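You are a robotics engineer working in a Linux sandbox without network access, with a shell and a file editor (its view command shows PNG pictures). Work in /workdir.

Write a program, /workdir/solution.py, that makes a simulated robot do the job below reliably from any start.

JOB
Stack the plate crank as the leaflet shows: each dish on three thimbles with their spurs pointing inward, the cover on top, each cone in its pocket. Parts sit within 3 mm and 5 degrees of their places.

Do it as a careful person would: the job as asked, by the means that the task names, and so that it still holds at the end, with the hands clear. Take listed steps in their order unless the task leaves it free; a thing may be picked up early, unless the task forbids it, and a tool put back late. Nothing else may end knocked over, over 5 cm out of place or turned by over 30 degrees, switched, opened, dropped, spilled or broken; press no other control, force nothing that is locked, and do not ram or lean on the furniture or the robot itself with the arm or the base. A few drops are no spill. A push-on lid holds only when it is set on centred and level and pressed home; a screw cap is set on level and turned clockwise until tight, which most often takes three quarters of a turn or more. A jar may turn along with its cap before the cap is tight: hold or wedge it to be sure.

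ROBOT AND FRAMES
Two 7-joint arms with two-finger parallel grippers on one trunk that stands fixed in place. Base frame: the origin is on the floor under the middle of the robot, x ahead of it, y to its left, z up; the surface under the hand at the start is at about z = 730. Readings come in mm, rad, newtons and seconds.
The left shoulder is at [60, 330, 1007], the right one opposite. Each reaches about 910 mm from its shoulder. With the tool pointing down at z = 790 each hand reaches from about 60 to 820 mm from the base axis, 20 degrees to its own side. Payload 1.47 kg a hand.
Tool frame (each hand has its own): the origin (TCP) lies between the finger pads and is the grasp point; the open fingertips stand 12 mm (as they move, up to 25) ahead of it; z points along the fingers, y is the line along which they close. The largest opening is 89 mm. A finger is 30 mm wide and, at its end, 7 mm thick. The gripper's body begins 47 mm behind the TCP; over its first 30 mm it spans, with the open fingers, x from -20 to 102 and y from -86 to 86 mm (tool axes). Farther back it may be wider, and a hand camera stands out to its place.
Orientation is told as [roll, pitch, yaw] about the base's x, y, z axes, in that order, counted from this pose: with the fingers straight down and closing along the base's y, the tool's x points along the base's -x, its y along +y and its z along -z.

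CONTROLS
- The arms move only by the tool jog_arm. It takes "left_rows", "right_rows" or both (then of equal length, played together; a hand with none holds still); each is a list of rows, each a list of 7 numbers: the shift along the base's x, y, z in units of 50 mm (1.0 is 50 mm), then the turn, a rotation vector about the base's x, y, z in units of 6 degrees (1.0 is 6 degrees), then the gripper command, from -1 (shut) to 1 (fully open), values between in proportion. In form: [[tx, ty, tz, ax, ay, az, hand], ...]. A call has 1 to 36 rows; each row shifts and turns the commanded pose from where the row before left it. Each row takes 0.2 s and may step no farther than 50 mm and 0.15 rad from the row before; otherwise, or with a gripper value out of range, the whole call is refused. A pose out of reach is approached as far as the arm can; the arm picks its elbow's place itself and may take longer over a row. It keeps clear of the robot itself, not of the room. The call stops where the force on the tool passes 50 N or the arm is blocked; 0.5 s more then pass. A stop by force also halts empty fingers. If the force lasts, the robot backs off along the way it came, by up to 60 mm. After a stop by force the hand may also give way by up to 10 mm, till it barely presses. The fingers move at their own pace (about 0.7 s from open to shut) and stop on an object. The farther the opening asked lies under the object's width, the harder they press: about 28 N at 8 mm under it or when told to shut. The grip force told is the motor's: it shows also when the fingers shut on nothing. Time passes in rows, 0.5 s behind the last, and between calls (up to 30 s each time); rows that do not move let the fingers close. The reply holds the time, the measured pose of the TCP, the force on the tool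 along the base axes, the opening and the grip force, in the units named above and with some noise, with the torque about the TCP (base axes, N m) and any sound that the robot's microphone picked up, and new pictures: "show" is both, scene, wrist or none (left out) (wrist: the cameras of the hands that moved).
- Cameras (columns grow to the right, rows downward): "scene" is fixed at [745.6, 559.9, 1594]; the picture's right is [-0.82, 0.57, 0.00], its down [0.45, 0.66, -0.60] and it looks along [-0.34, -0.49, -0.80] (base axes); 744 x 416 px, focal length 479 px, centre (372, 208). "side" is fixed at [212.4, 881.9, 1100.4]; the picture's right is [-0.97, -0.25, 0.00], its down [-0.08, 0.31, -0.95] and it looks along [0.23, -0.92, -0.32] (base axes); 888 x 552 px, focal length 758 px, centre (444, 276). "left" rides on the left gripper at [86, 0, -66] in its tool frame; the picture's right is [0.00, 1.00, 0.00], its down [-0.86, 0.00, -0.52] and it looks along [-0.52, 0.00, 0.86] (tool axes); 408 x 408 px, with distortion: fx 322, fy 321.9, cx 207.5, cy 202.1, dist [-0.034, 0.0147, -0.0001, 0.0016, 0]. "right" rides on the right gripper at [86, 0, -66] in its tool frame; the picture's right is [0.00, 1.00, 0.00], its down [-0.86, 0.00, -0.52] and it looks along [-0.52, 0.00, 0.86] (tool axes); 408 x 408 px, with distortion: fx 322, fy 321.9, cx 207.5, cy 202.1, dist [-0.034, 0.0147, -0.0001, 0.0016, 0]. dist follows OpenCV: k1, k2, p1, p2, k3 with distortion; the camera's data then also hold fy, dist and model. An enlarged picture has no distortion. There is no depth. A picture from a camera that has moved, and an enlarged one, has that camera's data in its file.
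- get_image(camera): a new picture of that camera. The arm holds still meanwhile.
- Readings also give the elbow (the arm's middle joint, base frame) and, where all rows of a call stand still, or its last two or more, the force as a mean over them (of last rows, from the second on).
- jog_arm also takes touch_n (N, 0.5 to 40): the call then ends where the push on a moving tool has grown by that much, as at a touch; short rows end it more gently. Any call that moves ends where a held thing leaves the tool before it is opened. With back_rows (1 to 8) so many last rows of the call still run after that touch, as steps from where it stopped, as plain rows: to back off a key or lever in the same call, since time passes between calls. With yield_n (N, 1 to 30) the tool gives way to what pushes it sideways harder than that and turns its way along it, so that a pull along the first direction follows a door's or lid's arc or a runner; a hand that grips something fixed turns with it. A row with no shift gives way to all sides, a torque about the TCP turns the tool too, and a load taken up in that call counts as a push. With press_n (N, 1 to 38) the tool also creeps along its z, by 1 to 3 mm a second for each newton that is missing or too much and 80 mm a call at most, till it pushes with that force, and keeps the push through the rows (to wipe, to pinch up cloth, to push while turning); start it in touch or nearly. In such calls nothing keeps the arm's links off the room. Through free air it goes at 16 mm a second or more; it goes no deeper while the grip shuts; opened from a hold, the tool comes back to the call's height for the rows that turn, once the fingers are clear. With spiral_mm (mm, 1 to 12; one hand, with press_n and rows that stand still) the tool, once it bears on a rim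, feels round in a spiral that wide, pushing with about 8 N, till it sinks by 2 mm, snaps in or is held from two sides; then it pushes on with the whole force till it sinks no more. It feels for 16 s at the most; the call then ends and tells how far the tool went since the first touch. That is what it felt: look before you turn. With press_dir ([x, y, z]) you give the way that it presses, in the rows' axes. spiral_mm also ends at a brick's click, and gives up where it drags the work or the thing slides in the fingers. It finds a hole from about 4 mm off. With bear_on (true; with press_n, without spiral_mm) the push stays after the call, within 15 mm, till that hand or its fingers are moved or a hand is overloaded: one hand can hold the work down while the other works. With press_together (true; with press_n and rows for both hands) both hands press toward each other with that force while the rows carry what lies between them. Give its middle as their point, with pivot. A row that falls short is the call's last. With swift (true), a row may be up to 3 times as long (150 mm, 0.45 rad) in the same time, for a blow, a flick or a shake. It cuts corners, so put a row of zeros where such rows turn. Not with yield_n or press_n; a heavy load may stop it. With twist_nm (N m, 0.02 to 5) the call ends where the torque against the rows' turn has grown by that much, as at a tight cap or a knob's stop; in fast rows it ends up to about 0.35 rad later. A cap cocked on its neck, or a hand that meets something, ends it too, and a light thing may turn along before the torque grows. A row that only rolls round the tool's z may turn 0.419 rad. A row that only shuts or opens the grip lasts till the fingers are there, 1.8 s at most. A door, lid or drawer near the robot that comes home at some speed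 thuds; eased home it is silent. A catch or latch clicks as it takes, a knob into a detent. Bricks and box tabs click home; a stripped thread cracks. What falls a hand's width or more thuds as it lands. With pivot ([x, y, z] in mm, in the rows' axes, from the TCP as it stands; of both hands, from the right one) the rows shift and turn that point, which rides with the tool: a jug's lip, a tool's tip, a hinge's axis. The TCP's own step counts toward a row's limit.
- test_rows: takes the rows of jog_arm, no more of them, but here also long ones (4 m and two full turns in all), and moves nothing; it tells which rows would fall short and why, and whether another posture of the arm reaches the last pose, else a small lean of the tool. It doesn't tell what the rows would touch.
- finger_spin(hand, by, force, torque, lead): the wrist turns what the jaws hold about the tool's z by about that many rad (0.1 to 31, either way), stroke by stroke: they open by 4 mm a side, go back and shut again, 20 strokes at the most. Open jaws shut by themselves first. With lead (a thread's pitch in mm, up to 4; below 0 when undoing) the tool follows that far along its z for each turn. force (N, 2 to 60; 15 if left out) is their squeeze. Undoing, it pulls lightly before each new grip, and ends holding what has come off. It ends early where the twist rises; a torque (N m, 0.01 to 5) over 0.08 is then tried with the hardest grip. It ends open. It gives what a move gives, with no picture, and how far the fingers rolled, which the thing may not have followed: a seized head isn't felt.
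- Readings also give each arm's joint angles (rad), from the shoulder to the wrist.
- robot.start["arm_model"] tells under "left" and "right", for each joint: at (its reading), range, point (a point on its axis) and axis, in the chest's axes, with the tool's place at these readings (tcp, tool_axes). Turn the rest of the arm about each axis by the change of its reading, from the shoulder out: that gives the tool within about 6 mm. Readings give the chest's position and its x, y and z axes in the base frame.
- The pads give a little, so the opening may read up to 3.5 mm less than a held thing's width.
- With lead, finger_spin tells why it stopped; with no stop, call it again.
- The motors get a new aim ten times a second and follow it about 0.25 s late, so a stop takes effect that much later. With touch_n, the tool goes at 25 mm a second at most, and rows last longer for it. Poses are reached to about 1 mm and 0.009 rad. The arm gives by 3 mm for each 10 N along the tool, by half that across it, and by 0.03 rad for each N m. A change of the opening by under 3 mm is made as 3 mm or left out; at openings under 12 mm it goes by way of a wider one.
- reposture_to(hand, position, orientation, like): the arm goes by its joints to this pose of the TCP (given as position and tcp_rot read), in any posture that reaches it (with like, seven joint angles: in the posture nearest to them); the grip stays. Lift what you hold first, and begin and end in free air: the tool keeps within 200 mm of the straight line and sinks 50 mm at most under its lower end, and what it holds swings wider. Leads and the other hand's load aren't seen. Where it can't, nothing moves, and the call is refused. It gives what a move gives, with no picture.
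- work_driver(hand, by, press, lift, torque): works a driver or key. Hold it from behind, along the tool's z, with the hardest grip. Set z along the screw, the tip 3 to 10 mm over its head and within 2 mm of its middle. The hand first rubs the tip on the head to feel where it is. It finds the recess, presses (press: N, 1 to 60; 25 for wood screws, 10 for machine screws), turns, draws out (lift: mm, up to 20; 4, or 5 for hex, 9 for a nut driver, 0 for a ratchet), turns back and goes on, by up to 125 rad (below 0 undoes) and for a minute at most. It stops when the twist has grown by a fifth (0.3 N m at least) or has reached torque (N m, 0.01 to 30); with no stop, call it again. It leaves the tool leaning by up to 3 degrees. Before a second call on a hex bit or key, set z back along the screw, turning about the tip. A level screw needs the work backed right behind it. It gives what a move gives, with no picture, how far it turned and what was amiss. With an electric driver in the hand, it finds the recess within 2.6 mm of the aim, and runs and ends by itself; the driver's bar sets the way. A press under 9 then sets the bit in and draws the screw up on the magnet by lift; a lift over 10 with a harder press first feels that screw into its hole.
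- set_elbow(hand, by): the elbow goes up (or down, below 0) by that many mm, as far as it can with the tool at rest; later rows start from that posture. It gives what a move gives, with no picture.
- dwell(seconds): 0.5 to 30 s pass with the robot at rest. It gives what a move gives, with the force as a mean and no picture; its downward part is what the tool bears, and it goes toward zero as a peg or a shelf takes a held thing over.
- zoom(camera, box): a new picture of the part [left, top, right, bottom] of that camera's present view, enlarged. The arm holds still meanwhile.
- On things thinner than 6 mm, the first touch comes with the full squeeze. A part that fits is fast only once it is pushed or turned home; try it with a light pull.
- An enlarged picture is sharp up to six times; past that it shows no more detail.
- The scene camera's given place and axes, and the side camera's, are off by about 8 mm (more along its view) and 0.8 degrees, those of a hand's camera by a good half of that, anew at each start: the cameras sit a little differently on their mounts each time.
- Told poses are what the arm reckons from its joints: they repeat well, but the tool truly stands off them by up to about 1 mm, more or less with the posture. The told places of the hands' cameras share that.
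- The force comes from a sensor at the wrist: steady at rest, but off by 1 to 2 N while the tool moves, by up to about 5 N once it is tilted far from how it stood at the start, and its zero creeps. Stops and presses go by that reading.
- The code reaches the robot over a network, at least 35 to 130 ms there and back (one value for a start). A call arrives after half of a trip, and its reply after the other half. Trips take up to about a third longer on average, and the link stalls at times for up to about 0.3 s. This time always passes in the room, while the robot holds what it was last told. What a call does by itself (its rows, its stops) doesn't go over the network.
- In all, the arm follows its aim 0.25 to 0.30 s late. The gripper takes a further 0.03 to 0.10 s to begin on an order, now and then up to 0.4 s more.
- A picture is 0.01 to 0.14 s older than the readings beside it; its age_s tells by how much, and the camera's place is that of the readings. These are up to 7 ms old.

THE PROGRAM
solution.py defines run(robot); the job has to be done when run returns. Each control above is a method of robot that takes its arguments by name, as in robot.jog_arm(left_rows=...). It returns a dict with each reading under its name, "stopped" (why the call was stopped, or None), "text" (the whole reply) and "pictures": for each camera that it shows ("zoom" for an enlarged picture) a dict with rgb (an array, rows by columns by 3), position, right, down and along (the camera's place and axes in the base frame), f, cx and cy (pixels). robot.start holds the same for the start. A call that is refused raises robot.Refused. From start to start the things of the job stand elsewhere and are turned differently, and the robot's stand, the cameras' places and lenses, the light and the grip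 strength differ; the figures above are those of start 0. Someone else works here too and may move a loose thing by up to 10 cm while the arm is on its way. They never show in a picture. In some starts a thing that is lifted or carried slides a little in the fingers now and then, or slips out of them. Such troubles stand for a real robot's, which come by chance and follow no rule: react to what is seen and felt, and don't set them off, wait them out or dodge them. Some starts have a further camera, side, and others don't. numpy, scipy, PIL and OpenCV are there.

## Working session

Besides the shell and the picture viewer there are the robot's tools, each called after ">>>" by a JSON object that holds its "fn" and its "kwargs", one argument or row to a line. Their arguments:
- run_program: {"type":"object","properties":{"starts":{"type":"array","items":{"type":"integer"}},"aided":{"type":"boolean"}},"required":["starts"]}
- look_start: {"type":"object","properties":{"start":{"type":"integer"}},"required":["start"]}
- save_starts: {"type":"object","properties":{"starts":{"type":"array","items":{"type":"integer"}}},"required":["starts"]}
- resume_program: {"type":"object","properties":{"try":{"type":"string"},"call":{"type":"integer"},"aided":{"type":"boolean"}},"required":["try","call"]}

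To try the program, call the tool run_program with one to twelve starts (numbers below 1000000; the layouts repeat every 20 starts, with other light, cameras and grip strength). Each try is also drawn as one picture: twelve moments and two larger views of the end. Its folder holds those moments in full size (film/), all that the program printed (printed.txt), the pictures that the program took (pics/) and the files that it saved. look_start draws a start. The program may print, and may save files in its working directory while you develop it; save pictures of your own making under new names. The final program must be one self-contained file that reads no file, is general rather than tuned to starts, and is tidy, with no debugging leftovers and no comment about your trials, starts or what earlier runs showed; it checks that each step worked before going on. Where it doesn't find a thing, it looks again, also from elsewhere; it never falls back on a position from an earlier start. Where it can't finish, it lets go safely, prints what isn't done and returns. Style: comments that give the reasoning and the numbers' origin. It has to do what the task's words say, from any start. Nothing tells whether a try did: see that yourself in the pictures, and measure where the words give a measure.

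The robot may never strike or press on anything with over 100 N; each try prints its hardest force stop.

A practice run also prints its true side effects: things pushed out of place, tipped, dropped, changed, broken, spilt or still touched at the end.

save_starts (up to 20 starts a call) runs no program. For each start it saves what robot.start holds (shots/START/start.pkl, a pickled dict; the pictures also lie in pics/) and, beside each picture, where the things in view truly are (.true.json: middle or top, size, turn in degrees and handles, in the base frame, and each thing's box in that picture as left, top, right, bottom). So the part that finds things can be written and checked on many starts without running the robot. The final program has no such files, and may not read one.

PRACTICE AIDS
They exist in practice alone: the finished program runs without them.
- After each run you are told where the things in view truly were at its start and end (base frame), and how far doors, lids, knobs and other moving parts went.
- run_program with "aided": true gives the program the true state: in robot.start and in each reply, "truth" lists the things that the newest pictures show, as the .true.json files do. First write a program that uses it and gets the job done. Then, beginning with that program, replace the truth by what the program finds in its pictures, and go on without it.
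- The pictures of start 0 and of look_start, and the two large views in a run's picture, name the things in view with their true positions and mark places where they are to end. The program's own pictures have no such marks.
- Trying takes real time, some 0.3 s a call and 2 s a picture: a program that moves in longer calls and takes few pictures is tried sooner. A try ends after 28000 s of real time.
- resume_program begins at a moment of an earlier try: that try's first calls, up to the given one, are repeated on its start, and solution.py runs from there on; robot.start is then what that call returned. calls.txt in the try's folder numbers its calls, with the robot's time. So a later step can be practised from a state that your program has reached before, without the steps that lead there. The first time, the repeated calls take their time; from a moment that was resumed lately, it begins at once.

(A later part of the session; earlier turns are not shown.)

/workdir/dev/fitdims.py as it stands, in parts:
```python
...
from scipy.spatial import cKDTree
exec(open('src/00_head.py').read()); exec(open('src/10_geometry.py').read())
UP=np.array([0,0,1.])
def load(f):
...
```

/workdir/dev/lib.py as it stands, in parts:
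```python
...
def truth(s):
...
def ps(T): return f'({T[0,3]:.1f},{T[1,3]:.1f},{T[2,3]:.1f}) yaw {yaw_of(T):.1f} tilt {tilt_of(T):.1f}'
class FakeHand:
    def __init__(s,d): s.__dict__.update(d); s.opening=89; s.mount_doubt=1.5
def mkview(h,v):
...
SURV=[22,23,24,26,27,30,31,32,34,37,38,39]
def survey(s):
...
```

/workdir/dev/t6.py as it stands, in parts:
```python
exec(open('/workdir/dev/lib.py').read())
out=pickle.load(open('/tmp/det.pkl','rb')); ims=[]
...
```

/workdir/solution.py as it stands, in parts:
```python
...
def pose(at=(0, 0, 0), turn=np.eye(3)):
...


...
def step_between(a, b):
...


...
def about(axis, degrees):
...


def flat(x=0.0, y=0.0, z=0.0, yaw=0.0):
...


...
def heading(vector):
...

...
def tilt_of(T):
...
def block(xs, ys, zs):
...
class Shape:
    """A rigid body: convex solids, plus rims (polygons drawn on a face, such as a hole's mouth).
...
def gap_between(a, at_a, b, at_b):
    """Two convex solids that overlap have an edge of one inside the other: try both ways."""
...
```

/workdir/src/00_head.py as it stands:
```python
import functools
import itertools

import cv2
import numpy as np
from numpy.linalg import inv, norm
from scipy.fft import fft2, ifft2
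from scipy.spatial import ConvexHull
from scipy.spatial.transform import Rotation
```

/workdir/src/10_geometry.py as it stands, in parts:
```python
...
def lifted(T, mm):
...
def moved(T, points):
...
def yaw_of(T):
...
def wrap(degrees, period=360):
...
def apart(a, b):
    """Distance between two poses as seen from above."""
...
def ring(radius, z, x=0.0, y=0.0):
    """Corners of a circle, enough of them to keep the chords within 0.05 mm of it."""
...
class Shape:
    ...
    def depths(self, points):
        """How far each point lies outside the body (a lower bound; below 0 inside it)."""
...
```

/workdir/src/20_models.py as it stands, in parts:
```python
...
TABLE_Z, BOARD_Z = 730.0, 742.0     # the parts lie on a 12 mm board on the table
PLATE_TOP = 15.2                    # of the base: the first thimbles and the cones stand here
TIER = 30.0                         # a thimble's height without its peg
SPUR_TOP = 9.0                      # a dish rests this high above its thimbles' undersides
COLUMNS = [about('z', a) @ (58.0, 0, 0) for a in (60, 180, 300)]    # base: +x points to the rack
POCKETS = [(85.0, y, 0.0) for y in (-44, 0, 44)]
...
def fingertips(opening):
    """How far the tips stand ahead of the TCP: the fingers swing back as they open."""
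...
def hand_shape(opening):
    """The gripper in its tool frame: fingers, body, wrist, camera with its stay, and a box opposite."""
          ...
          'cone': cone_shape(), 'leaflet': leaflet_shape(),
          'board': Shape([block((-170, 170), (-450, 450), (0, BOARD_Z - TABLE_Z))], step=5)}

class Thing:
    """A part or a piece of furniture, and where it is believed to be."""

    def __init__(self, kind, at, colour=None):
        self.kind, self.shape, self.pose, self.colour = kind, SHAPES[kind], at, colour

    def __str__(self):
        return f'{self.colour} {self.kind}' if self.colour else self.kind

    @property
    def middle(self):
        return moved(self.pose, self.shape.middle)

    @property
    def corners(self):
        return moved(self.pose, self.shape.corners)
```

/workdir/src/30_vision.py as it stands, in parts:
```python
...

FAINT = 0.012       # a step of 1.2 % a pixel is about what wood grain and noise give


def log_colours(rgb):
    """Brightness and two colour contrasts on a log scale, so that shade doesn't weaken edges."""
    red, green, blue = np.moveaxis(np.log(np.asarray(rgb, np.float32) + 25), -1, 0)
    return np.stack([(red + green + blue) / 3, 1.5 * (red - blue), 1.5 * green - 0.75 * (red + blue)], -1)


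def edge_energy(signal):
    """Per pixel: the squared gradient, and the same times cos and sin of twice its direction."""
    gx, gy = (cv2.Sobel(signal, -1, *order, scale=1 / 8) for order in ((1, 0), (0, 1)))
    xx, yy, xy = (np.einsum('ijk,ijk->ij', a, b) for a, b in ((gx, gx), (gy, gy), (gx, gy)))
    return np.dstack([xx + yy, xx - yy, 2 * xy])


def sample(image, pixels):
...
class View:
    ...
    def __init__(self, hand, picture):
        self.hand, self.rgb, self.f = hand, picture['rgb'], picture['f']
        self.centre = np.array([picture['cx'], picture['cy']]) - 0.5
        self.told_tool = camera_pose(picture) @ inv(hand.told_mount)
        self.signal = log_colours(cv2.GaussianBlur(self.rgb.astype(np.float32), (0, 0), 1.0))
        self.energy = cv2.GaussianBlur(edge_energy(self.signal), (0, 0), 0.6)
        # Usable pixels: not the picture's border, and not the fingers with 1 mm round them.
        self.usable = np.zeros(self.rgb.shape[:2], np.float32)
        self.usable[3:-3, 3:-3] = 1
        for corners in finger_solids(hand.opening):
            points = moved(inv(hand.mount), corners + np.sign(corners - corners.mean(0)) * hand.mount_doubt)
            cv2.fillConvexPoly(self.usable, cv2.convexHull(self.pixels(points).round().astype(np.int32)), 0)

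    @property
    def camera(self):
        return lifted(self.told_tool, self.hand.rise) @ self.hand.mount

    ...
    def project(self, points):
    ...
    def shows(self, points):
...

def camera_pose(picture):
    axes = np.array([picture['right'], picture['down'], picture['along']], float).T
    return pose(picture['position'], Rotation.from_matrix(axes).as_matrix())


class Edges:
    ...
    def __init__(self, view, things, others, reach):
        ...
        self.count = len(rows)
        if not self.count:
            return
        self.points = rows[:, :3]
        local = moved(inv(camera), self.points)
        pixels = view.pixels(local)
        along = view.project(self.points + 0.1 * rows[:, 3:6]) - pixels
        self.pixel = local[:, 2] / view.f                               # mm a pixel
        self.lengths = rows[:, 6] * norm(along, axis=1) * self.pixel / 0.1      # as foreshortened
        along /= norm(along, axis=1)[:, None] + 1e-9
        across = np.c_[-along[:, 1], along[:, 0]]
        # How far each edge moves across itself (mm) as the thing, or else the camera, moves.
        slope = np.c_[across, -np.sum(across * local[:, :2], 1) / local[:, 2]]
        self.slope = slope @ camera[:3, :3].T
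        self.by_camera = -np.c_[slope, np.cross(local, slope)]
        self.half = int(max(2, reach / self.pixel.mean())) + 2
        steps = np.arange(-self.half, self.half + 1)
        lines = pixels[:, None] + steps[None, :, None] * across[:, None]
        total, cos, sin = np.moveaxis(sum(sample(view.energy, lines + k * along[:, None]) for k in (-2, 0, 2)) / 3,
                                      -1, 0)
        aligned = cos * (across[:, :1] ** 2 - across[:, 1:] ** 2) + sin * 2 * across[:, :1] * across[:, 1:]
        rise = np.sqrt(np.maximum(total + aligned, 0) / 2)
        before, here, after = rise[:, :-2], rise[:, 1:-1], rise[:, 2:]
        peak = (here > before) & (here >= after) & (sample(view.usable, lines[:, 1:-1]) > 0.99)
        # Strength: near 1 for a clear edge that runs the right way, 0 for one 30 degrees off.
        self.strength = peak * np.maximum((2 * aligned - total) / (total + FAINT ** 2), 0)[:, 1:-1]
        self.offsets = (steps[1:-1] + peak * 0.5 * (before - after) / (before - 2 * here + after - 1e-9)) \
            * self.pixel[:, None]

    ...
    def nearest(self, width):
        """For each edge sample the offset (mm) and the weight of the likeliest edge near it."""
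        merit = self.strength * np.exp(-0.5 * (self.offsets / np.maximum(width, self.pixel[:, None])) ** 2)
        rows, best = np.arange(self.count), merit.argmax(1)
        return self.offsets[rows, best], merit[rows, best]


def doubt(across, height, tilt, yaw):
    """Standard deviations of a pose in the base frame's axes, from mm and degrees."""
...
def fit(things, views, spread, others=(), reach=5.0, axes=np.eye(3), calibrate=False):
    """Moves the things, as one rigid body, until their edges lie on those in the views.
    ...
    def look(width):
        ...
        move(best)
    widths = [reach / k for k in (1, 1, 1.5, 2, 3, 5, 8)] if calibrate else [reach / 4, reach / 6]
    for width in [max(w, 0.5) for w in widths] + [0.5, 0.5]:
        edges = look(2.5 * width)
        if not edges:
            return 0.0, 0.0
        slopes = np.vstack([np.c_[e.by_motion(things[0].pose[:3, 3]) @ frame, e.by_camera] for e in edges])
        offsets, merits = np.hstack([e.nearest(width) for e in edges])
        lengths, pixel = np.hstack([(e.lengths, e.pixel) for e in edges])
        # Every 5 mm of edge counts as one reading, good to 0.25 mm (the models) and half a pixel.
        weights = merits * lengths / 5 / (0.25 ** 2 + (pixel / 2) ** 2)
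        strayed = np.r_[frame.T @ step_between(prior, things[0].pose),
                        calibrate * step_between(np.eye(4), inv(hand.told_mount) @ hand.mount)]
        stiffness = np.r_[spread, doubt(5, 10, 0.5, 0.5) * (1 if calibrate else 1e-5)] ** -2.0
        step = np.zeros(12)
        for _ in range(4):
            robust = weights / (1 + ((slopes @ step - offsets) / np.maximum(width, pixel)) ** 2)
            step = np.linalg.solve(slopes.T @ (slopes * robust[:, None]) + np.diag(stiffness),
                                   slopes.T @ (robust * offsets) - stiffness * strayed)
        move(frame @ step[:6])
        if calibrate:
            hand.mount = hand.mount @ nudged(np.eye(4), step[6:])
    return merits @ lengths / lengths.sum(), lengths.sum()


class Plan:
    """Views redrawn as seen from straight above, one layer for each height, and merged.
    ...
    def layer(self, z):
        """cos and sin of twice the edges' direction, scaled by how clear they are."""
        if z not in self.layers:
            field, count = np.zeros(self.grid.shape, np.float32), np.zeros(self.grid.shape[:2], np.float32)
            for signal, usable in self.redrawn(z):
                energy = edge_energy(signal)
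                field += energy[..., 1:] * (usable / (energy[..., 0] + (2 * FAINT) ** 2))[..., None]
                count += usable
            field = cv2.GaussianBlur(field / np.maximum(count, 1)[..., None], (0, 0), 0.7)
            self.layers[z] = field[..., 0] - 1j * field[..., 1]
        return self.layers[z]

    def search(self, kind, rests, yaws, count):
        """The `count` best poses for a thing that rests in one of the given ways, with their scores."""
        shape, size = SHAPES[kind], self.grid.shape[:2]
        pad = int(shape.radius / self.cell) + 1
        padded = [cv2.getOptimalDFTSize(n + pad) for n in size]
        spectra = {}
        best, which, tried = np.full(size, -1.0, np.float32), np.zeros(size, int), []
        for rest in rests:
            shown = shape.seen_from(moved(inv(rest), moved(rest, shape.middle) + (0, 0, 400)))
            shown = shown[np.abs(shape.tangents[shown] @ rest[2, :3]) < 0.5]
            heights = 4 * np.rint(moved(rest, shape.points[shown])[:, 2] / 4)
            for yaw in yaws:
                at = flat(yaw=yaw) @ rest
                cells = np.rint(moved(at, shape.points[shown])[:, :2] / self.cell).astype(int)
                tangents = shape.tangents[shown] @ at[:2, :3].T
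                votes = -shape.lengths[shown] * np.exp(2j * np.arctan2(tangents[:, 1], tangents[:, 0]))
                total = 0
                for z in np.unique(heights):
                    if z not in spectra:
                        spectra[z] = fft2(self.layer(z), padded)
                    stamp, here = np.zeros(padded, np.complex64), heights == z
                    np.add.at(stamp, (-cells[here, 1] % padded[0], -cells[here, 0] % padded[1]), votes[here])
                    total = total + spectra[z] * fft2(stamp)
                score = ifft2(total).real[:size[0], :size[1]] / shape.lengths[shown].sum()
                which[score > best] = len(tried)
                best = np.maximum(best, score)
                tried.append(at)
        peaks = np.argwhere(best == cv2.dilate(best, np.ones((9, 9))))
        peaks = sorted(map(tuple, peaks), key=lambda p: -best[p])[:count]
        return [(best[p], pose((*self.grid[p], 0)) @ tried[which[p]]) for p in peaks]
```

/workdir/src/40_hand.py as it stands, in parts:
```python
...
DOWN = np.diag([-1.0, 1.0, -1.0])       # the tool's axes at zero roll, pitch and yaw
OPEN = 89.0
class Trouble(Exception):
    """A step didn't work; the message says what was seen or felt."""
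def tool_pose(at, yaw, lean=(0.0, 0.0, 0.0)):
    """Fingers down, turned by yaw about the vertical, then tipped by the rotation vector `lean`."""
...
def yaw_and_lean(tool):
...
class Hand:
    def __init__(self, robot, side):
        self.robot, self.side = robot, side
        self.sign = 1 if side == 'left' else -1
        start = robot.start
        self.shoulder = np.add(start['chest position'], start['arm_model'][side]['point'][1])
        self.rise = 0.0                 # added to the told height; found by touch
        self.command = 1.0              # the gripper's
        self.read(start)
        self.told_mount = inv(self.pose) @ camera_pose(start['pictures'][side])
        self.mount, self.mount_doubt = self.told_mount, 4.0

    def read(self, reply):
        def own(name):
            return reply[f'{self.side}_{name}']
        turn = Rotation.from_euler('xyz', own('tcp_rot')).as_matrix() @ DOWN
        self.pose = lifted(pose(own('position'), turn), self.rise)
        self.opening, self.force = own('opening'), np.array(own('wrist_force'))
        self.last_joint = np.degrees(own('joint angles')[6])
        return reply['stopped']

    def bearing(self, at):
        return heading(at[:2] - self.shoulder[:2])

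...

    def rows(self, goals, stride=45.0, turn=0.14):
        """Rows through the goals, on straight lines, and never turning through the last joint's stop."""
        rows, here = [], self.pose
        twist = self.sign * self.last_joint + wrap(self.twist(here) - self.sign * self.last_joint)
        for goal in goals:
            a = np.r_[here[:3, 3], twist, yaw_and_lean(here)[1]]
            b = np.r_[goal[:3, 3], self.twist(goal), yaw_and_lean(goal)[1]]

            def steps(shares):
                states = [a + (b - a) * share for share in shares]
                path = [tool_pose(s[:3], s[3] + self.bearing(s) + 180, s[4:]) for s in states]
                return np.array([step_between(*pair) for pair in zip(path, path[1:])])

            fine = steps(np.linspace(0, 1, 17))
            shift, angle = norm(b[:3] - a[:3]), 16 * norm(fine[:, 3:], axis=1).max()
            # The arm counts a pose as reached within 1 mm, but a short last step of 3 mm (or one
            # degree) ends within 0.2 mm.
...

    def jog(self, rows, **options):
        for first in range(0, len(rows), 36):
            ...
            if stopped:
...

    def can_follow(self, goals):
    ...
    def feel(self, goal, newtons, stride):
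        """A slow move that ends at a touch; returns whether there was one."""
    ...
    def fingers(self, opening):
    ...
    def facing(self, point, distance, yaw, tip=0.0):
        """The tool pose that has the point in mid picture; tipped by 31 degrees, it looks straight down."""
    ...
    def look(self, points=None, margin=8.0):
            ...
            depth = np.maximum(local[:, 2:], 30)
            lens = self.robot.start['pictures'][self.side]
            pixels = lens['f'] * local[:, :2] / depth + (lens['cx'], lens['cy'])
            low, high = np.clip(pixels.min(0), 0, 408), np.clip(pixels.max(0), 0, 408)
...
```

View /workdir/pics/a.png

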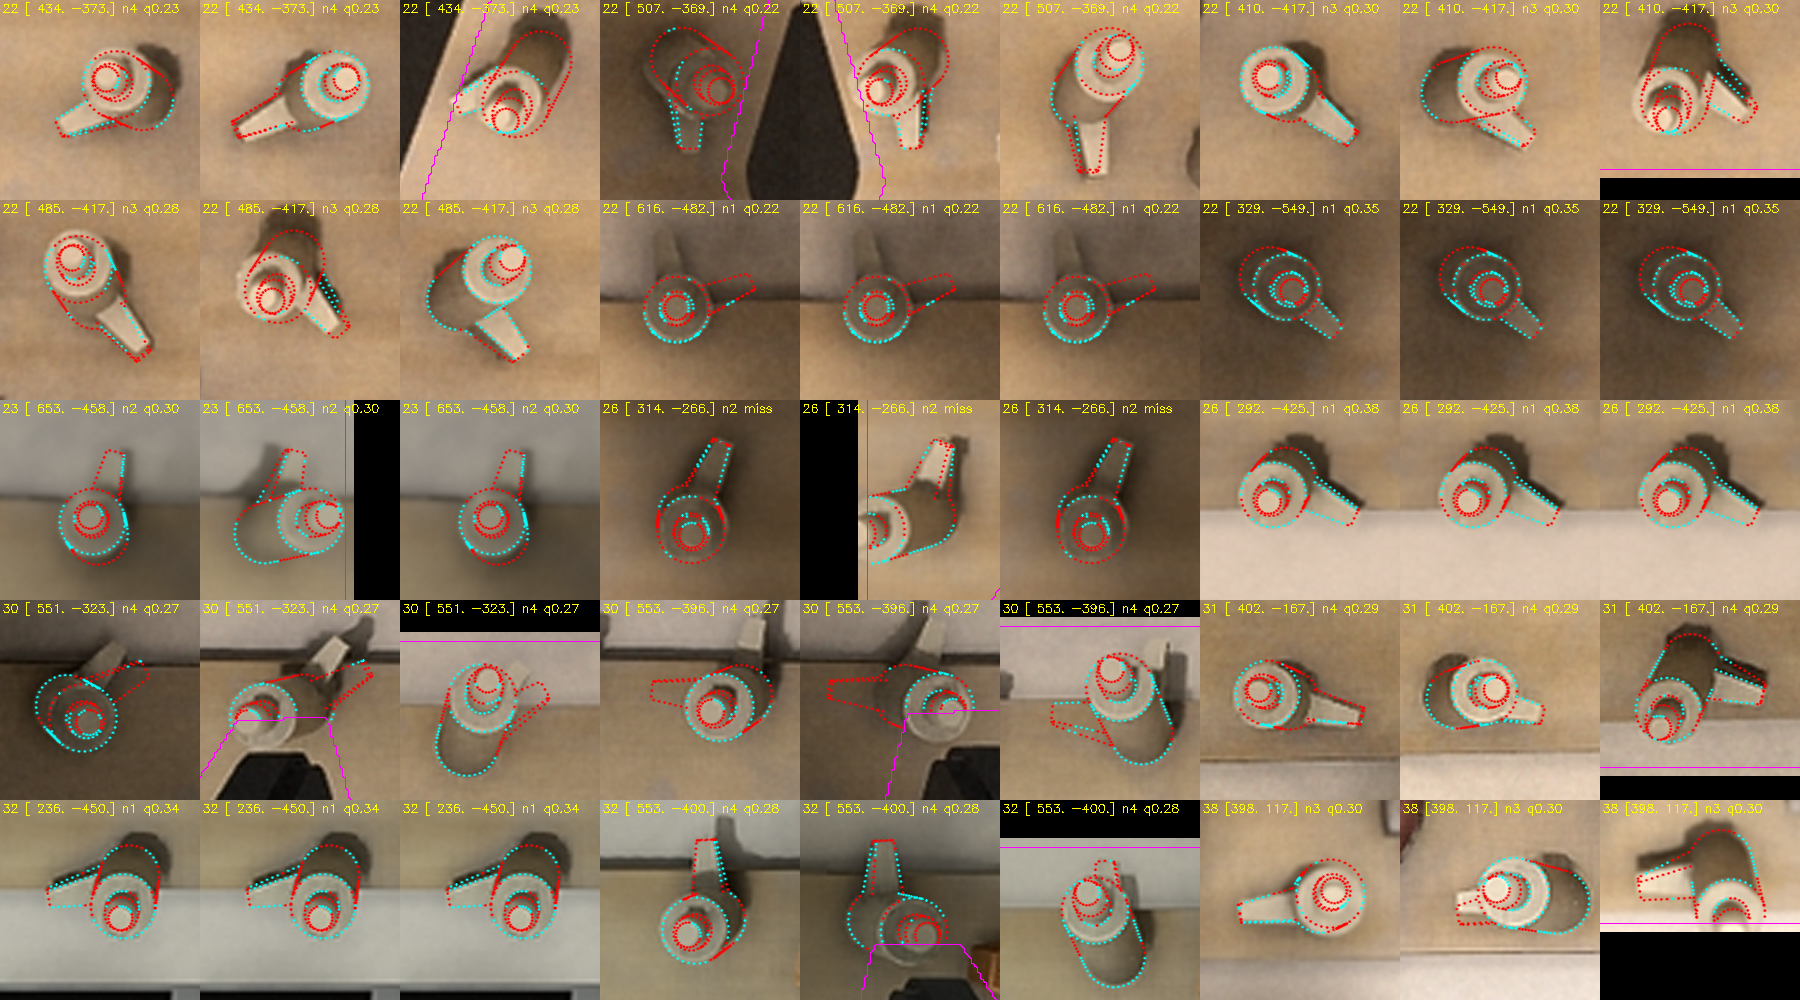

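```bash
cd /workdir; python3 - <<'E'
s=open('src/30_vision.py').read()
s=s.replace('''FAINT = 0.012       # a step of 1.2 % a pixel is about what wood grain and noise give


''','''
''').replace("\n\n\ndef log_colours","\n\ndef log_colours")
s=s.replace('''        self.signal = log_colours(cv2.GaussianBlur(self.rgb.astype(np.float32), (0, 0), 1.0))
        self.energy = cv2.GaussianBlur(edge_energy(self.signal), (0, 0), 0.6)
''','''        # An enlarged picture has pixels to spare: smoothing them brings out faint edges in shade.
        self.blur = max(0.9, 0.65 * self.f / hand.lens['f'])
        self.signal = log_colours(cv2.GaussianBlur(self.rgb.astype(np.float32), (0, 0), self.blur))
        self.energy = edge_energy(self.signal)
''')
s=s.replace('''.round().astype(np.int32)), 0)
''','''.round().astype(np.int32)), 0)
        # Most pixels lie on no edge, so the median tells what noise and wood grain give.
        self.faint = 2 * np.median(self.energy[self.usable > 0, 0]) + (0.003 / self.blur) ** 2
''')
s=s.replace('''        total, cos, sin = np.moveaxis(sum(sample(view.energy, lines + k * along[:, None]) for k in (-2, 0, 2)) / 3,
                                      -1, 0)
''','''        energy = sum(sample(view.energy, lines + k * view.blur * along[:, None]) for k in (-1, 0, 1)) / 3
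        total, cos, sin = np.moveaxis(energy, -1, 0)
''')
s=s.replace("(total + FAINT ** 2), 0)","(total + view.faint), 0)")
s=s.replace("(energy[..., 0] + (2 * FAINT) ** 2)","(energy[..., 0] + 0.015 ** 2)")
s=s.replace("        self.lengths = rows[:, 6]","        self.slack = local[:, 2] / 250                                  # the arm's angles are off by 0.2 degrees\n        self.lengths = rows[:, 6]")
s=s.replace("np.maximum(width, self.pixel[:, None])) ** 2)","np.maximum(width, self.slack[:, None])) ** 2)")
s=s.replace("lengths, pixel = np.hstack([(e.lengths, e.pixel) for e in edges])","lengths, slack = np.hstack([(e.lengths, e.slack) for e in edges])")
s=s.replace('''        # Every 5 mm of edge counts as one reading, good to 0.25 mm (the models) and half a pixel.
        weights = merits * lengths / 5 / (0.25 ** 2 + (pixel / 2) ** 2)''','''        # Every 5 mm of edge counts as one reading, the better the nearer it is to the camera.
        weights = merits * lengths / 5 / (0.7 * slack) ** 2''')
s=s.replace("np.maximum(width, pixel)) ** 2)","np.maximum(width, slack)) ** 2)")
s=s.replace('''    def search(self, kind, rests, yaws, count):
        """The `count` best poses for a thing that rests in one of the given ways, with their scores."""''','''    def search(self, kind, rests, yaws, count, ground):
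        """The `count` best poses for a thing that rests in one of the given ways, best first.

        `ground` gives the height that it would rest on, for all cells or for each; nan rules one out.
        """''')
s=s.replace('''        for rest in rests:
            shown''','''        ground = np.broadcast_to(ground, size)
        for rest, level in itertools.product(rests, np.unique(ground[np.isfinite(ground)])):
            rest = lifted(rest, level)
            shown''')
s=s.replace("                which[score > best]","                score[ground != level] = -1\n                which[score > best]")
s=s.replace("peaks = np.argwhere(best == cv2.dilate(best, np.ones((9, 9))))","peaks = np.argwhere((best == cv2.dilate(best, np.ones((9, 9)))) & (best > 0))")
open('src/30_vision.py','w').write(s)
s=open('src/40_hand.py').read()
s=s.replace("        self.told_mount = inv(self.pose) @ camera_pose(start['pictures'][side])","        self.lens = start['pictures'][side]\n        self.told_mount = inv(self.pose) @ camera_pose(self.lens)")
s=s.replace("            lens = self.robot.start['pictures'][self.side]\n","            lens = self.lens\n")
open('src/40_hand.py','w').write(s)
s=open('dev/lib.py').read()
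s=s.replace("s.opening=89; s.mount_doubt=1.5","s.opening=89; s.mount_doubt=1.5; s.lens=dict(f=322)")
open('dev/lib.py','w').write(s)
E
cat > dev/t5.py <<'E'
exec(open('/workdir/dev/lib.py').read())
out={}
def colour(b,V,pt):
    r=[]
    for v in V:
        p=moved(b.pose,pt)
        if v.shows(p).all():
            w=np.median(v.signal[v.usable>0],0); r.append(np.median(sample(v.signal,v.project(p)[None])[0],0))
    return np.median(r,0)[1:]
for s in SURV:
    D=survey(s); V=D['all']; t0=time.time(); tr=truth(s); I=[np.eye(4)]
    c=Plan([D['right_leaf']],(500,1050),(-450,350),4).search('leaflet',I,np.arange(-9,9.1,1.5),2,730)
    lf=Thing('leaflet',c[0][1]); ql=fit([lf],V+[D['right_leaf']],doubt(20,.5,.05,2),reach=15)
    c=Plan(V,(200,800),(-700,560),4).search('board',I,np.arange(-6,6.1,.75),2,730); bd=Thing('board',c[0][1]); fit([bd],V,doubt(8,.05,.01,1),reach=8)
    P=Plan(V,(200,800),(-680,520),1.5); P3=Plan(V,(200,800),(-680,520),2.5); known=[lf,D['base']]
    def ground(P):
        g=np.dstack([P.grid,np.full(P.grid.shape[:2],741)]).reshape(-1,3); G=np.where(bd.shape.depths(moved(inv(bd.pose),g))<0,742.,730).reshape(P.grid.shape[:2])
        for k in known: cv2.fillConvexPoly(G,cv2.convexHull(np.rint((k.corners[:,:2]-P.grid[0,0])/P.cell).astype(np.int32)),np.nan)
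        return G
    line=f'{s}'; R=out[s]=[]
    wood=colour(bd,V[:1],np.array([[x,y,12] for x in(-140,-100,-60) for y in range(0,200,10)]))if 0 else None
    for kind,PP,yaws,n,need in (('dish',P3,[0],6,4),('cover',P3,range(0,120,5),2,1),('cone',P,range(0,360,15),8,0),('thimble',P,range(0,360,15),20,12)):
        good=[];bad=[];C=[]
        for sc,T in PP.search(kind,I,yaws,n,ground(PP)):
            small=kind in('thimble','cone'); b=Thing(kind,T); q=fit([b],V,doubt(3,.5 if small else 4,.2 if small else 5,10),others=[lf],reach=4 if small else 6)
            R.append((kind,b.pose,sc,q)); C.append((q[0],b))
            if kind=='thimble':
                t=min((t for t in tr if t.kind==kind),key=lambda t:apart(t.pose,b.pose))
                if apart(t.pose,b.pose)<5: good.append((sc,q[0],apart(t.pose,b.pose),abs(wrap(yaw_of(t.pose)-yaw_of(b.pose)))))
                elif apart(t.pose,b.pose)>20: bad.append((sc,q[0]))
        C.sort(key=lambda c:-c[0])
        if kind!='thimble': line+=f' | {kind}'
        if kind=='dish': line+=' '+' '.join(f'{q:.2f}{colour(b,V,ring(25,5)).round(1)}' for q,b in sorted(C[:4],key=lambda c:colour(c[1],V,ring(25,5))[0]))+f' {C[4][0]:.2f}'
        if kind=='cover': line+=f' {C[0][0]:.2f} {C[1][0]:.2f}'
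        if kind=='cone': line+=' '+' '.join(f'{q:.2f}{colour(b,V,ring(4,15)).round(1)}' for q,b in C[:5])
        known+=[b for q,b in C[:need]]
    g=np.array(good); print(line); print('   th',len(g),'min',g[:,:2].min(0).round(2),'max err',g[:,2:].max(0).round(1),'false',np.max(bad,0).round(2),'%.1fs'%(time.time()-t0), 'rack',colour(D['base'],D['right_cal'],np.array([[98,y,21] for y in range(-50,50,5)])).round(2),colour(D['base'],D['left_cal'],np.array([[98,y,21] for y in range(-50,50,5)])).round(2))
pickle.dump(out,open('/tmp/det.pkl','wb'))
E
python3 dev/t5.py
```

```text
22 | dish 0.84[-0.7 -0. ] 0.81[0. 0.] 0.76[0.1 0.3] 0.83[ 0.5 -0.3] 0.09 | cover 0.63 0.12 | cone 0.47[1.4 0. ] 0.43[1.3 0.4] 0.42[-0.  -0.4] 0.31[ 0. -0.] 0.28[ 0.1 -0. ]
   th 12 min [0.38 0.33] max err [3.2 6.5] false [0.37 0.28] 8.2s rack [0.42 0.03] [0.28 0.05]
23 | dish 0.86[-0.6 -0. ] 0.79[-0.1  0.3] 0.78[ 0. -0.] 0.76[ 0.4 -0.2] 0.11 | cover 0.50 0.10 | cone 0.47[-0.1 -0.3] 0.41[1.1 0.4] 0.21[-0.9  0.1] 0.16[-0.  0.] 0.14[0.2 0. ]
   th 12 min [0.47 0.42] max err [1.7 2.3] false [0.48 0.35] 8.3s rack [0.29 0.06] [0.31 0.04]
24 | dish 0.73[-0.7 -0. ] 0.80[-0.1  0.3] 0.65[-0.  0.] 0.78[ 0.4 -0.2] 0.22 | cover 0.61 0.13 | cone 0.58[1.1 0.4] 0.52[1.3 0.1] 0.24[-0. -0.] 0.17[-0.9  0.1] 0.16[-0.1  0. ]
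   th 12 min [0.43 0.47] max err [1.6 1.2] false [0.44 0.26] 8.2s rack [0.35 0.05] [0.26 0.05]
26 | dish 0.83[-0.5 -0. ] 0.86[0.1 0.3] 0.71[0.2 0. ] 0.85[ 0.6 -0.2] 0.14 | cover 0.60 0.17 | cone 0.54[1.3 0.4] 0.50[1.5 0.1] 0.47[-0.  -0.3] 0.28[-0.7  0.1] 0.16[-0.6  0.1]
   th 12 min [0.41 0.48] max err [1.5 1.2] false [0.42 0.24] 8.2s rack [0.37 0.04] [0.43 0.06]
27 | dish 0.87[-0.6 -0. ] 0.85[0.  0.3] 0.82[ 0.1 -0. ] 0.85[ 0.5 -0.3] 0.23 | cover 0.69 0.14 | cone 0.53[1.5 0.1] 0.52[-0.  -0.4] 0.23[-0.7  0.1] 0.21[1.3 0.4] 0.20[-0.2  0. ]
   th 12 min [0.48 0.49] max err [1.7 1.1] false [0.48 0.3 ] 8.1s rack [0.43 0.03] [0.41 0.04]
30 | dish 0.80[-0.6 -0. ] 0.77[-0.   0.3] 0.74[ 0.1 -0. ] 0.75[ 0.5 -0.3] 0.14 | cover 0.52 0.11 | cone 0.53[1.2 0.4] 0.52[-0.1 -0.4] 0.25[0.4 0. ] 0.22[0.5 0. ] 0.19[-0.4  0.1]
   th 12 min [0.42 0.38] max err [  1.5 100.9] false [0.41 0.23] 8.3s rack [0.3  0.04] [0.34 0.03]
31 | dish 0.72[-0.5 -0. ] 0.76[0.1 0.3] 0.65[ 0.1 -0. ] 0.74[ 0.6 -0.2] 0.22 | cover 0.62 0.16 | cone 0.51[1.3 0.1] 0.49[1.2 0.4] 0.43[-0.1 -0.3] 0.18[0.6 0.1] 0.15[-0.8  0.1]
   th 12 min [0.42 0.42] max err [2.6 3.5] false [0.42 0.24] 8.7s rack [0.42 0.05] [0.42 0.05]
32 | dish 0.86[-0.6 -0. ] 0.81[-0.1  0.3] 0.81[ 0.1 -0. ] 0.84[ 0.4 -0.2] 0.20 | cover 0.48 0.12 | cone 0.51[1.1 0.4] 0.42[-0.2 -0.3] 0.21[0.5 0.1] 0.19[0.5 0.1] 0.12[0.2 0. ]
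   th 12 min [0.42 0.42] max err [4.1 1.4] false [0.43 0.29] 8.3s rack [0.2  0.08] [0.34 0.04]
34 | dish 0.85[-0.7 -0. ] 0.82[-0.1  0.3] 0.79[-0. -0.] 0.79[ 0.4 -0.3] 0.23 | cover 0.57 0.16 | cone 0.32[-0.8  0.1] 0.22[0.4 0. ] 0.17[ 0.1 -0. ] 0.14[-0.7  0.1] 0.13[-0. -0.]
   th 12 min [0.46 0.49] max err [1.2 1.7] false [0.44 0.25] 8.1s rack [0.25 0.03] [0.23 0.03]
37 | dish 0.85[-0.6 -0. ] 0.78[-0.   0.3] 0.82[0. 0.] 0.80[ 0.5 -0.2] 0.31 | cover 0.44 0.16 | cone 0.52[1.5 0.1] 0.22[ 0. -0.] 0.22[-0.8  0.1] 0.20[-0.2  0. ] 0.14[-0.8  0.1]
   th 12 min [0.42 0.46] max err [1.1 1.5] false [0.46 0.3 ] 8.1s rack [0.33 0.06] [0.31 0.06]
38 | dish 0.83[-0.6 -0. ] 0.70[-0.1  0.3] 0.75[ 0. -0.] 0.80[ 0.5 -0.3] 0.28 | cover 0.69 0.19 | cone 0.47[1.2 0.4] 0.37[-0.9  0.1] 0.28[-0.9  0.1] 0.19[-0.6  0. ] 0.19[-0.8  0.1]
   th 12 min [0.41 0.28] max err [  3.7 100.8] false [0.46 0.24] 8.3s rack [0.28 0.03] [0.3  0.04]
39 | dish 0.83[-0.6 -0. ] 0.77[-0.   0.3] 0.78[ 0. -0.] 0.77[ 0.5 -0.2] 0.14 | cover 0.63 0.18 | cone 0.54[-0.1 -0.4] 0.51[1.2 0.4] 0.36[0.1 0. ] 0.25[0.5 0.1] 0.23[0.5 0.1]
   th 12 min [0.48 0.44] max err [1.5 2. ] false [0.38 0.19] 7.8s rack [0.33 0.04] [0.31 0.05]
```

```bash
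cd /workdir; python3 - <<'E'
s=open('src/00_head.py').read()
s=s.replace("import functools\n","import collections\nimport functools\n")
open('src/00_head.py','w').write(s)

s=open('src/20_models.py').read()
s=s.replace('''    @property
    def middle(self):''','''    def at(self, elsewhere):
        return Thing(self.kind, elsewhere, self.colour)

    @property
    def middle(self):''')
s=s.replace("""          'board': Shape(""","""          'table': Shape([block((100, 1000), (-900, 900), (-30, 0))], step=500),
          'board': Shape(""")
open('src/20_models.py','w').write(s)

s=open('src/30_vision.py').read()
s=s.replace("        self.told_tool = camera_pose(picture) @ inv(hand.told_mount)\n","        self.told_tool = camera_pose(picture) @ inv(hand.told_mount)\n")
s=s.replace("lifted(self.told_tool, self.hand.rise) @ self.hand.mount","pose(self.hand.offset) @ self.told_tool @ self.hand.mount")
s=s.replace('''

def camera_pose(''','''
    def tint(self, points):
        """The two colour contrasts at these points, less the camera's colour cast."""
        return sample(self.signal, self.project(points))[..., 1:] - self.hand.cast


def camera_pose(''')
s=s.replace('''    def search(self, kind,''','''    def tinted(self, z, colours):
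        """The cells that show one of these colours at height z, or lie within 6 mm of one that does."""
        points = np.dstack([self.grid, np.full(self.grid.shape[:2], z)])
        found = np.zeros(self.grid.shape[:2], np.uint8)
        for view in self.views:
            tint, usable = view.tint(points), sample(view.usable, view.project(points)) > 0.99
            for colour in colours:
                found |= usable & (off_colour(tint, colour) < 1)
        return cv2.dilate(cv2.erode(found, np.ones((2, 2))), np.ones((2 * int(6 / self.cell) + 1,) * 2)) > 0

    def search(self, kind,''')
s=s.replace('''def edge_energy(''','''# The two colour contrasts of the glazes, the cones and the bare ceramic, under neutral light.
TINTS = {'blue': (-0.62, -0.02), 'green': (-0.03, 0.3), 'pink': (0.48, -0.24), 'white': (0.04, 0.0),
         'orange': (1.4, 0.08), 'yellow': (1.2, 0.4), 'purple': (-0.08, -0.36), 'ceramic': (0.33, 0.045)}


def off_colour(tint, colour):
    """Below 1 where a tint passes for the colour; shade and light shift the first contrast more."""
    return norm((tint - TINTS[colour]) / (0.4, 0.18), axis=-1)


def edge_energy(''')
open('src/30_vision.py','w').write(s)

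s=open('src/40_hand.py').read()
s=s.replace("        self.rise = 0.0                 # added to the told height; found by touch\n","        self.offset = np.zeros(3)       # added to told positions, so that both arms agree on the base\n        self.cast = np.zeros(2)         # of its camera's colours\n")
s=s.replace("lifted(pose(own('position'), turn), self.rise)","pose(self.offset + own('position'), turn)")
a=s.index("    def rows(self"); b=s.index("    def jog(")
s=s[:a]+'''    def strain(self, tool):
        """How awkward a pose is for the arm: 0 for an easy one, infinite for one not to be tried."""
        twist, stretch = abs(self.twist(tool)), self.stretch(tool)
        lean = np.degrees(norm(yaw_and_lean(tool)[1]))
        # The last joint ends at 175 degrees, and the straight arm measures 649 mm.
        if twist > 152 or stretch > 635 or lean > 66:
            return np.inf
        return (max(0, twist - 90) / 50) ** 2 + (max(0, stretch - 540) / 70) ** 2 + (lean / 30) ** 2

    def path(self, start, goal, shares):
        """Poses on the straight way between two, never turning through the last joint's stop."""
        a, b = (np.r_[tool[:3, 3], self.twist(tool), yaw_and_lean(tool)[1]] for tool in (start, goal))
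        if start is self.pose:
            # Close to the stop, only the joint's own reading tells which side of it the hand is on.
            a[3] = self.sign * self.last_joint + wrap(a[3] - self.sign * self.last_joint)
        states = [a + (b - a) * share for share in shares]
        return [tool_pose(s[:3], s[3] + self.bearing(s) + 180, s[4:]) for s in states]

    def rows(self, goals, stride=45.0, turn=0.14):
        rows = []
        for start, goal in zip([self.pose] + goals, goals):
            def steps(shares):
                path = self.path(start, goal, shares)
                return np.array([step_between(*pair) for pair in zip(path, path[1:])])

            shift = norm(goal[:3, 3] - start[:3, 3])
            angle = 16 * norm(steps(np.linspace(0, 1, 17))[:, 3:], axis=1).max()
            # The arm counts a pose as reached within 1 mm, but after a short last step of 3 mm (or
            # one degree) it ends within 0.2 mm.
            last = 1 / max(shift / min(3, stride), np.degrees(angle), 1)
            count = int(np.ceil(max(shift / stride, angle / turn) * (1 - last))) if last < 0.5 else 0
            shares = np.r_[np.linspace(0, 1 - last, count + 1), 1]
            rows += [[*step[:3] / 50, *np.degrees(step[3:]) / 6, self.command] for step in steps(shares)]
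        return np.array(rows).tolist()

'''+s[b:]
open('src/40_hand.py','w').write(s)
s=open('dev/lib.py').read()
s=s.replace("s.lens=dict(f=322)","s.lens=dict(f=322); s.offset=np.array([0,0,d.get('rise',0)]) if 'offset' not in d else d['offset']; s.cast=d.get('cast',np.zeros(2))")
open('dev/lib.py','w').write(s)
E
cat > src/50_bench.py <<'E'

# ----------------------------------------------------------------------------------------------
# What lies where
# ----------------------------------------------------------------------------------------------

DISHES = ('blue', 'green', 'pink', 'white')     # from the bottom up, as in the leaflet's steps
CONES = ('orange', 'yellow', 'purple')          # from left to right, seen from the rack's side
WORK_AREA = (170, 820), (-700, 560)             # the part of the table that the hands can reach
UPRIGHT = [np.eye(4)]

# How to search for each kind: the cell's size (mm), the yaws to try, how many the kit has, their
# colours, and the least share of matched edges that counts as a find.
Search = collections.namedtuple('Search', 'cell yaws count colours share')
SEARCHES = {'dish': Search(2.5, [0], 4, DISHES, 0.45),
            'cover': Search(2.5, range(0, 120, 5), 1, (), 0.3),
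            'cone': Search(1.5, range(0, 360, 15), 3, CONES, 0.15),
            'thimble': Search(1.5, range(0, 360, 15), 12, (), 0.24)}


def colour_of(thing, views):
    """The nearest of the colours that this kind comes in, or None if it looks like none of them."""
    patch = moved(thing.pose, ring(25, 5) if thing.kind == 'dish' else ring(3, 15))
    tints = [np.median(view.tint(patch[None])[0], axis=0) for view in views if view.shows(patch).all()]
    if not tints:
        return None
    off = {colour: off_colour(np.median(tints, axis=0), colour) for colour in SEARCHES[thing.kind].colours}
    return min(off, key=off.get) if min(off.values()) < 1.5 else None


def find_one(kind, views, area, yaws, level, reach):
    """The best match for a large thing that lies level."""
    found = []
    for _, at in Plan(views, *area, 4.0).search(kind, UPRIGHT, yaws, 3, level):
        thing = Thing(kind, at)
        share, length = fit([thing], views, doubt(reach, 0.05, 0.02, 3), reach=reach)
        found.append((share * min(1, length / 500), thing))
    return max(found, key=lambda pair: pair[0], default=(0, None))


class Bench:
    """The things on the table."""

    def __init__(self):
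        self.table = Thing('table', flat(z=TABLE_Z))
        self.board = self.leaflet = self.base = None
        self.stacked, self.loose = [], []

    @property
    def stack(self):
        return [self.base] + self.stacked

    def standing(self, but=None):
        """All that stands on the table and the board, and may hide a part."""
        return [t for t in (self.leaflet, *self.stack, *self.loose) if t is not None and t is not but]

    def move_stack(self, base_pose):
        motion = base_pose @ inv(self.base.pose)
        for thing in self.stack:
            thing.pose = motion @ thing.pose

    def inside_board(self, points):
        """How far within the board's outline these points lie, seen from above."""
        local = (points[..., :2] - self.board.pose[:2, 3]) @ self.board.pose[:2, :2]
        return (self.board.shape.half[:2] - np.abs(local)).min(-1)

    def level(self, points):
        return np.where(self.inside_board(points) > 0, BOARD_Z, TABLE_Z)

    def settle(self, thing):
        """Stands a part level where it has to be so; returns how well its pose is then known."""
        yaw = 0.01 if thing.kind == 'dish' else 8
        small = thing.kind in ('thimble', 'cone')
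        if tilt_of(thing.pose) < 8 and (small or self.inside_board(thing.corners).min() > -15):
            thing.pose = flat(*thing.pose[:2, 3], self.level(thing.pose[:3, 3]), yaw_of(thing.pose))
            return doubt(3, 0.7, 0.3, yaw)
        return doubt(3, 3, 4, yaw)          # a dish or the cover may tip over the board's edge

    def gaps(self, shape, at, but=None):
        things = [t for t in (self.table, self.board, *self.standing(but)) if t is not None]
        return np.array([gap_between(shape, at, t.shape, t.pose) for t in things])

    def take_stock(self, views, area):
        """Finds the loose parts in this area afresh; the large ones first, as they rule out the rest."""
        (x0, x1), (y0, y1) = area
        self.loose = [t for t in self.loose if not (x0 < t.pose[0, 3] < x1 and y0 < t.pose[1, 3] < y1)]
        plans = {}
        for kind, how in SEARCHES.items():
            known = [t for t in self.stacked + self.loose if t.kind == kind]
            missing, colours = how.count - len(known), set(how.colours) - {t.colour for t in known}
            if missing <= 0:
                continue
            if how.cell not in plans:
                plans[how.cell] = Plan(views, (x0 - 50, x1 + 50), (y0 - 50, y1 + 50), how.cell)
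            plan = plans[how.cell]
            ground = self.level(plan.grid)
            for thing in (self.leaflet, self.base):
                outline = np.rint((thing.corners[:, :2] - plan.grid[0, 0]) / plan.cell).astype(np.int32)
                cv2.fillConvexPoly(ground, cv2.convexHull(outline), np.nan)
            if kind == 'cone':
                ground[~plan.tinted(BOARD_Z + 8, colours)] = np.nan
            found = []
            for _, at in plan.search(kind, UPRIGHT, how.yaws, 2 * missing + 8, ground):
                thing = Thing(kind, at)
                if not self.overlaps(thing):
                    near = [t for t in self.standing() if apart(t.pose, at) < 150]
                    share, length = fit([thing], views, self.settle(thing), near, 2.5 * how.cell)
                    found.append((share * min(1, length / 100), thing))
            for share, thing in sorted(found, key=lambda pair: -pair[0]):
                thing.colour = colour_of(thing, views) if how.colours else None
                if (missing and share > how.share and not self.overlaps(thing)
                        and (thing.colour in colours or not how.colours)):
                    self.loose.append(thing)
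                    colours.discard(thing.colour)
                    missing -= 1

    def overlaps(self, thing):
        return any(gap_between(thing.shape, thing.pose, t.shape, t.pose) < -2.5 for t in self.standing(thing))

    def free_spots(self, thing, near):
        """Level poses on the board where a hand has room round this part, the nearest first."""
        spots = moved(self.board.pose, [(x, y, 0) for x in range(-125, 126, 25) for y in range(-400, 401, 25)])
        spots = spots[self.inside_board(spots) > thing.shape.half[:2].max() + 10]
        room = np.min([norm(spots[:, None, :2] - t.corners[::3, :2], axis=2).min(1) - 45 * (t is self.base)
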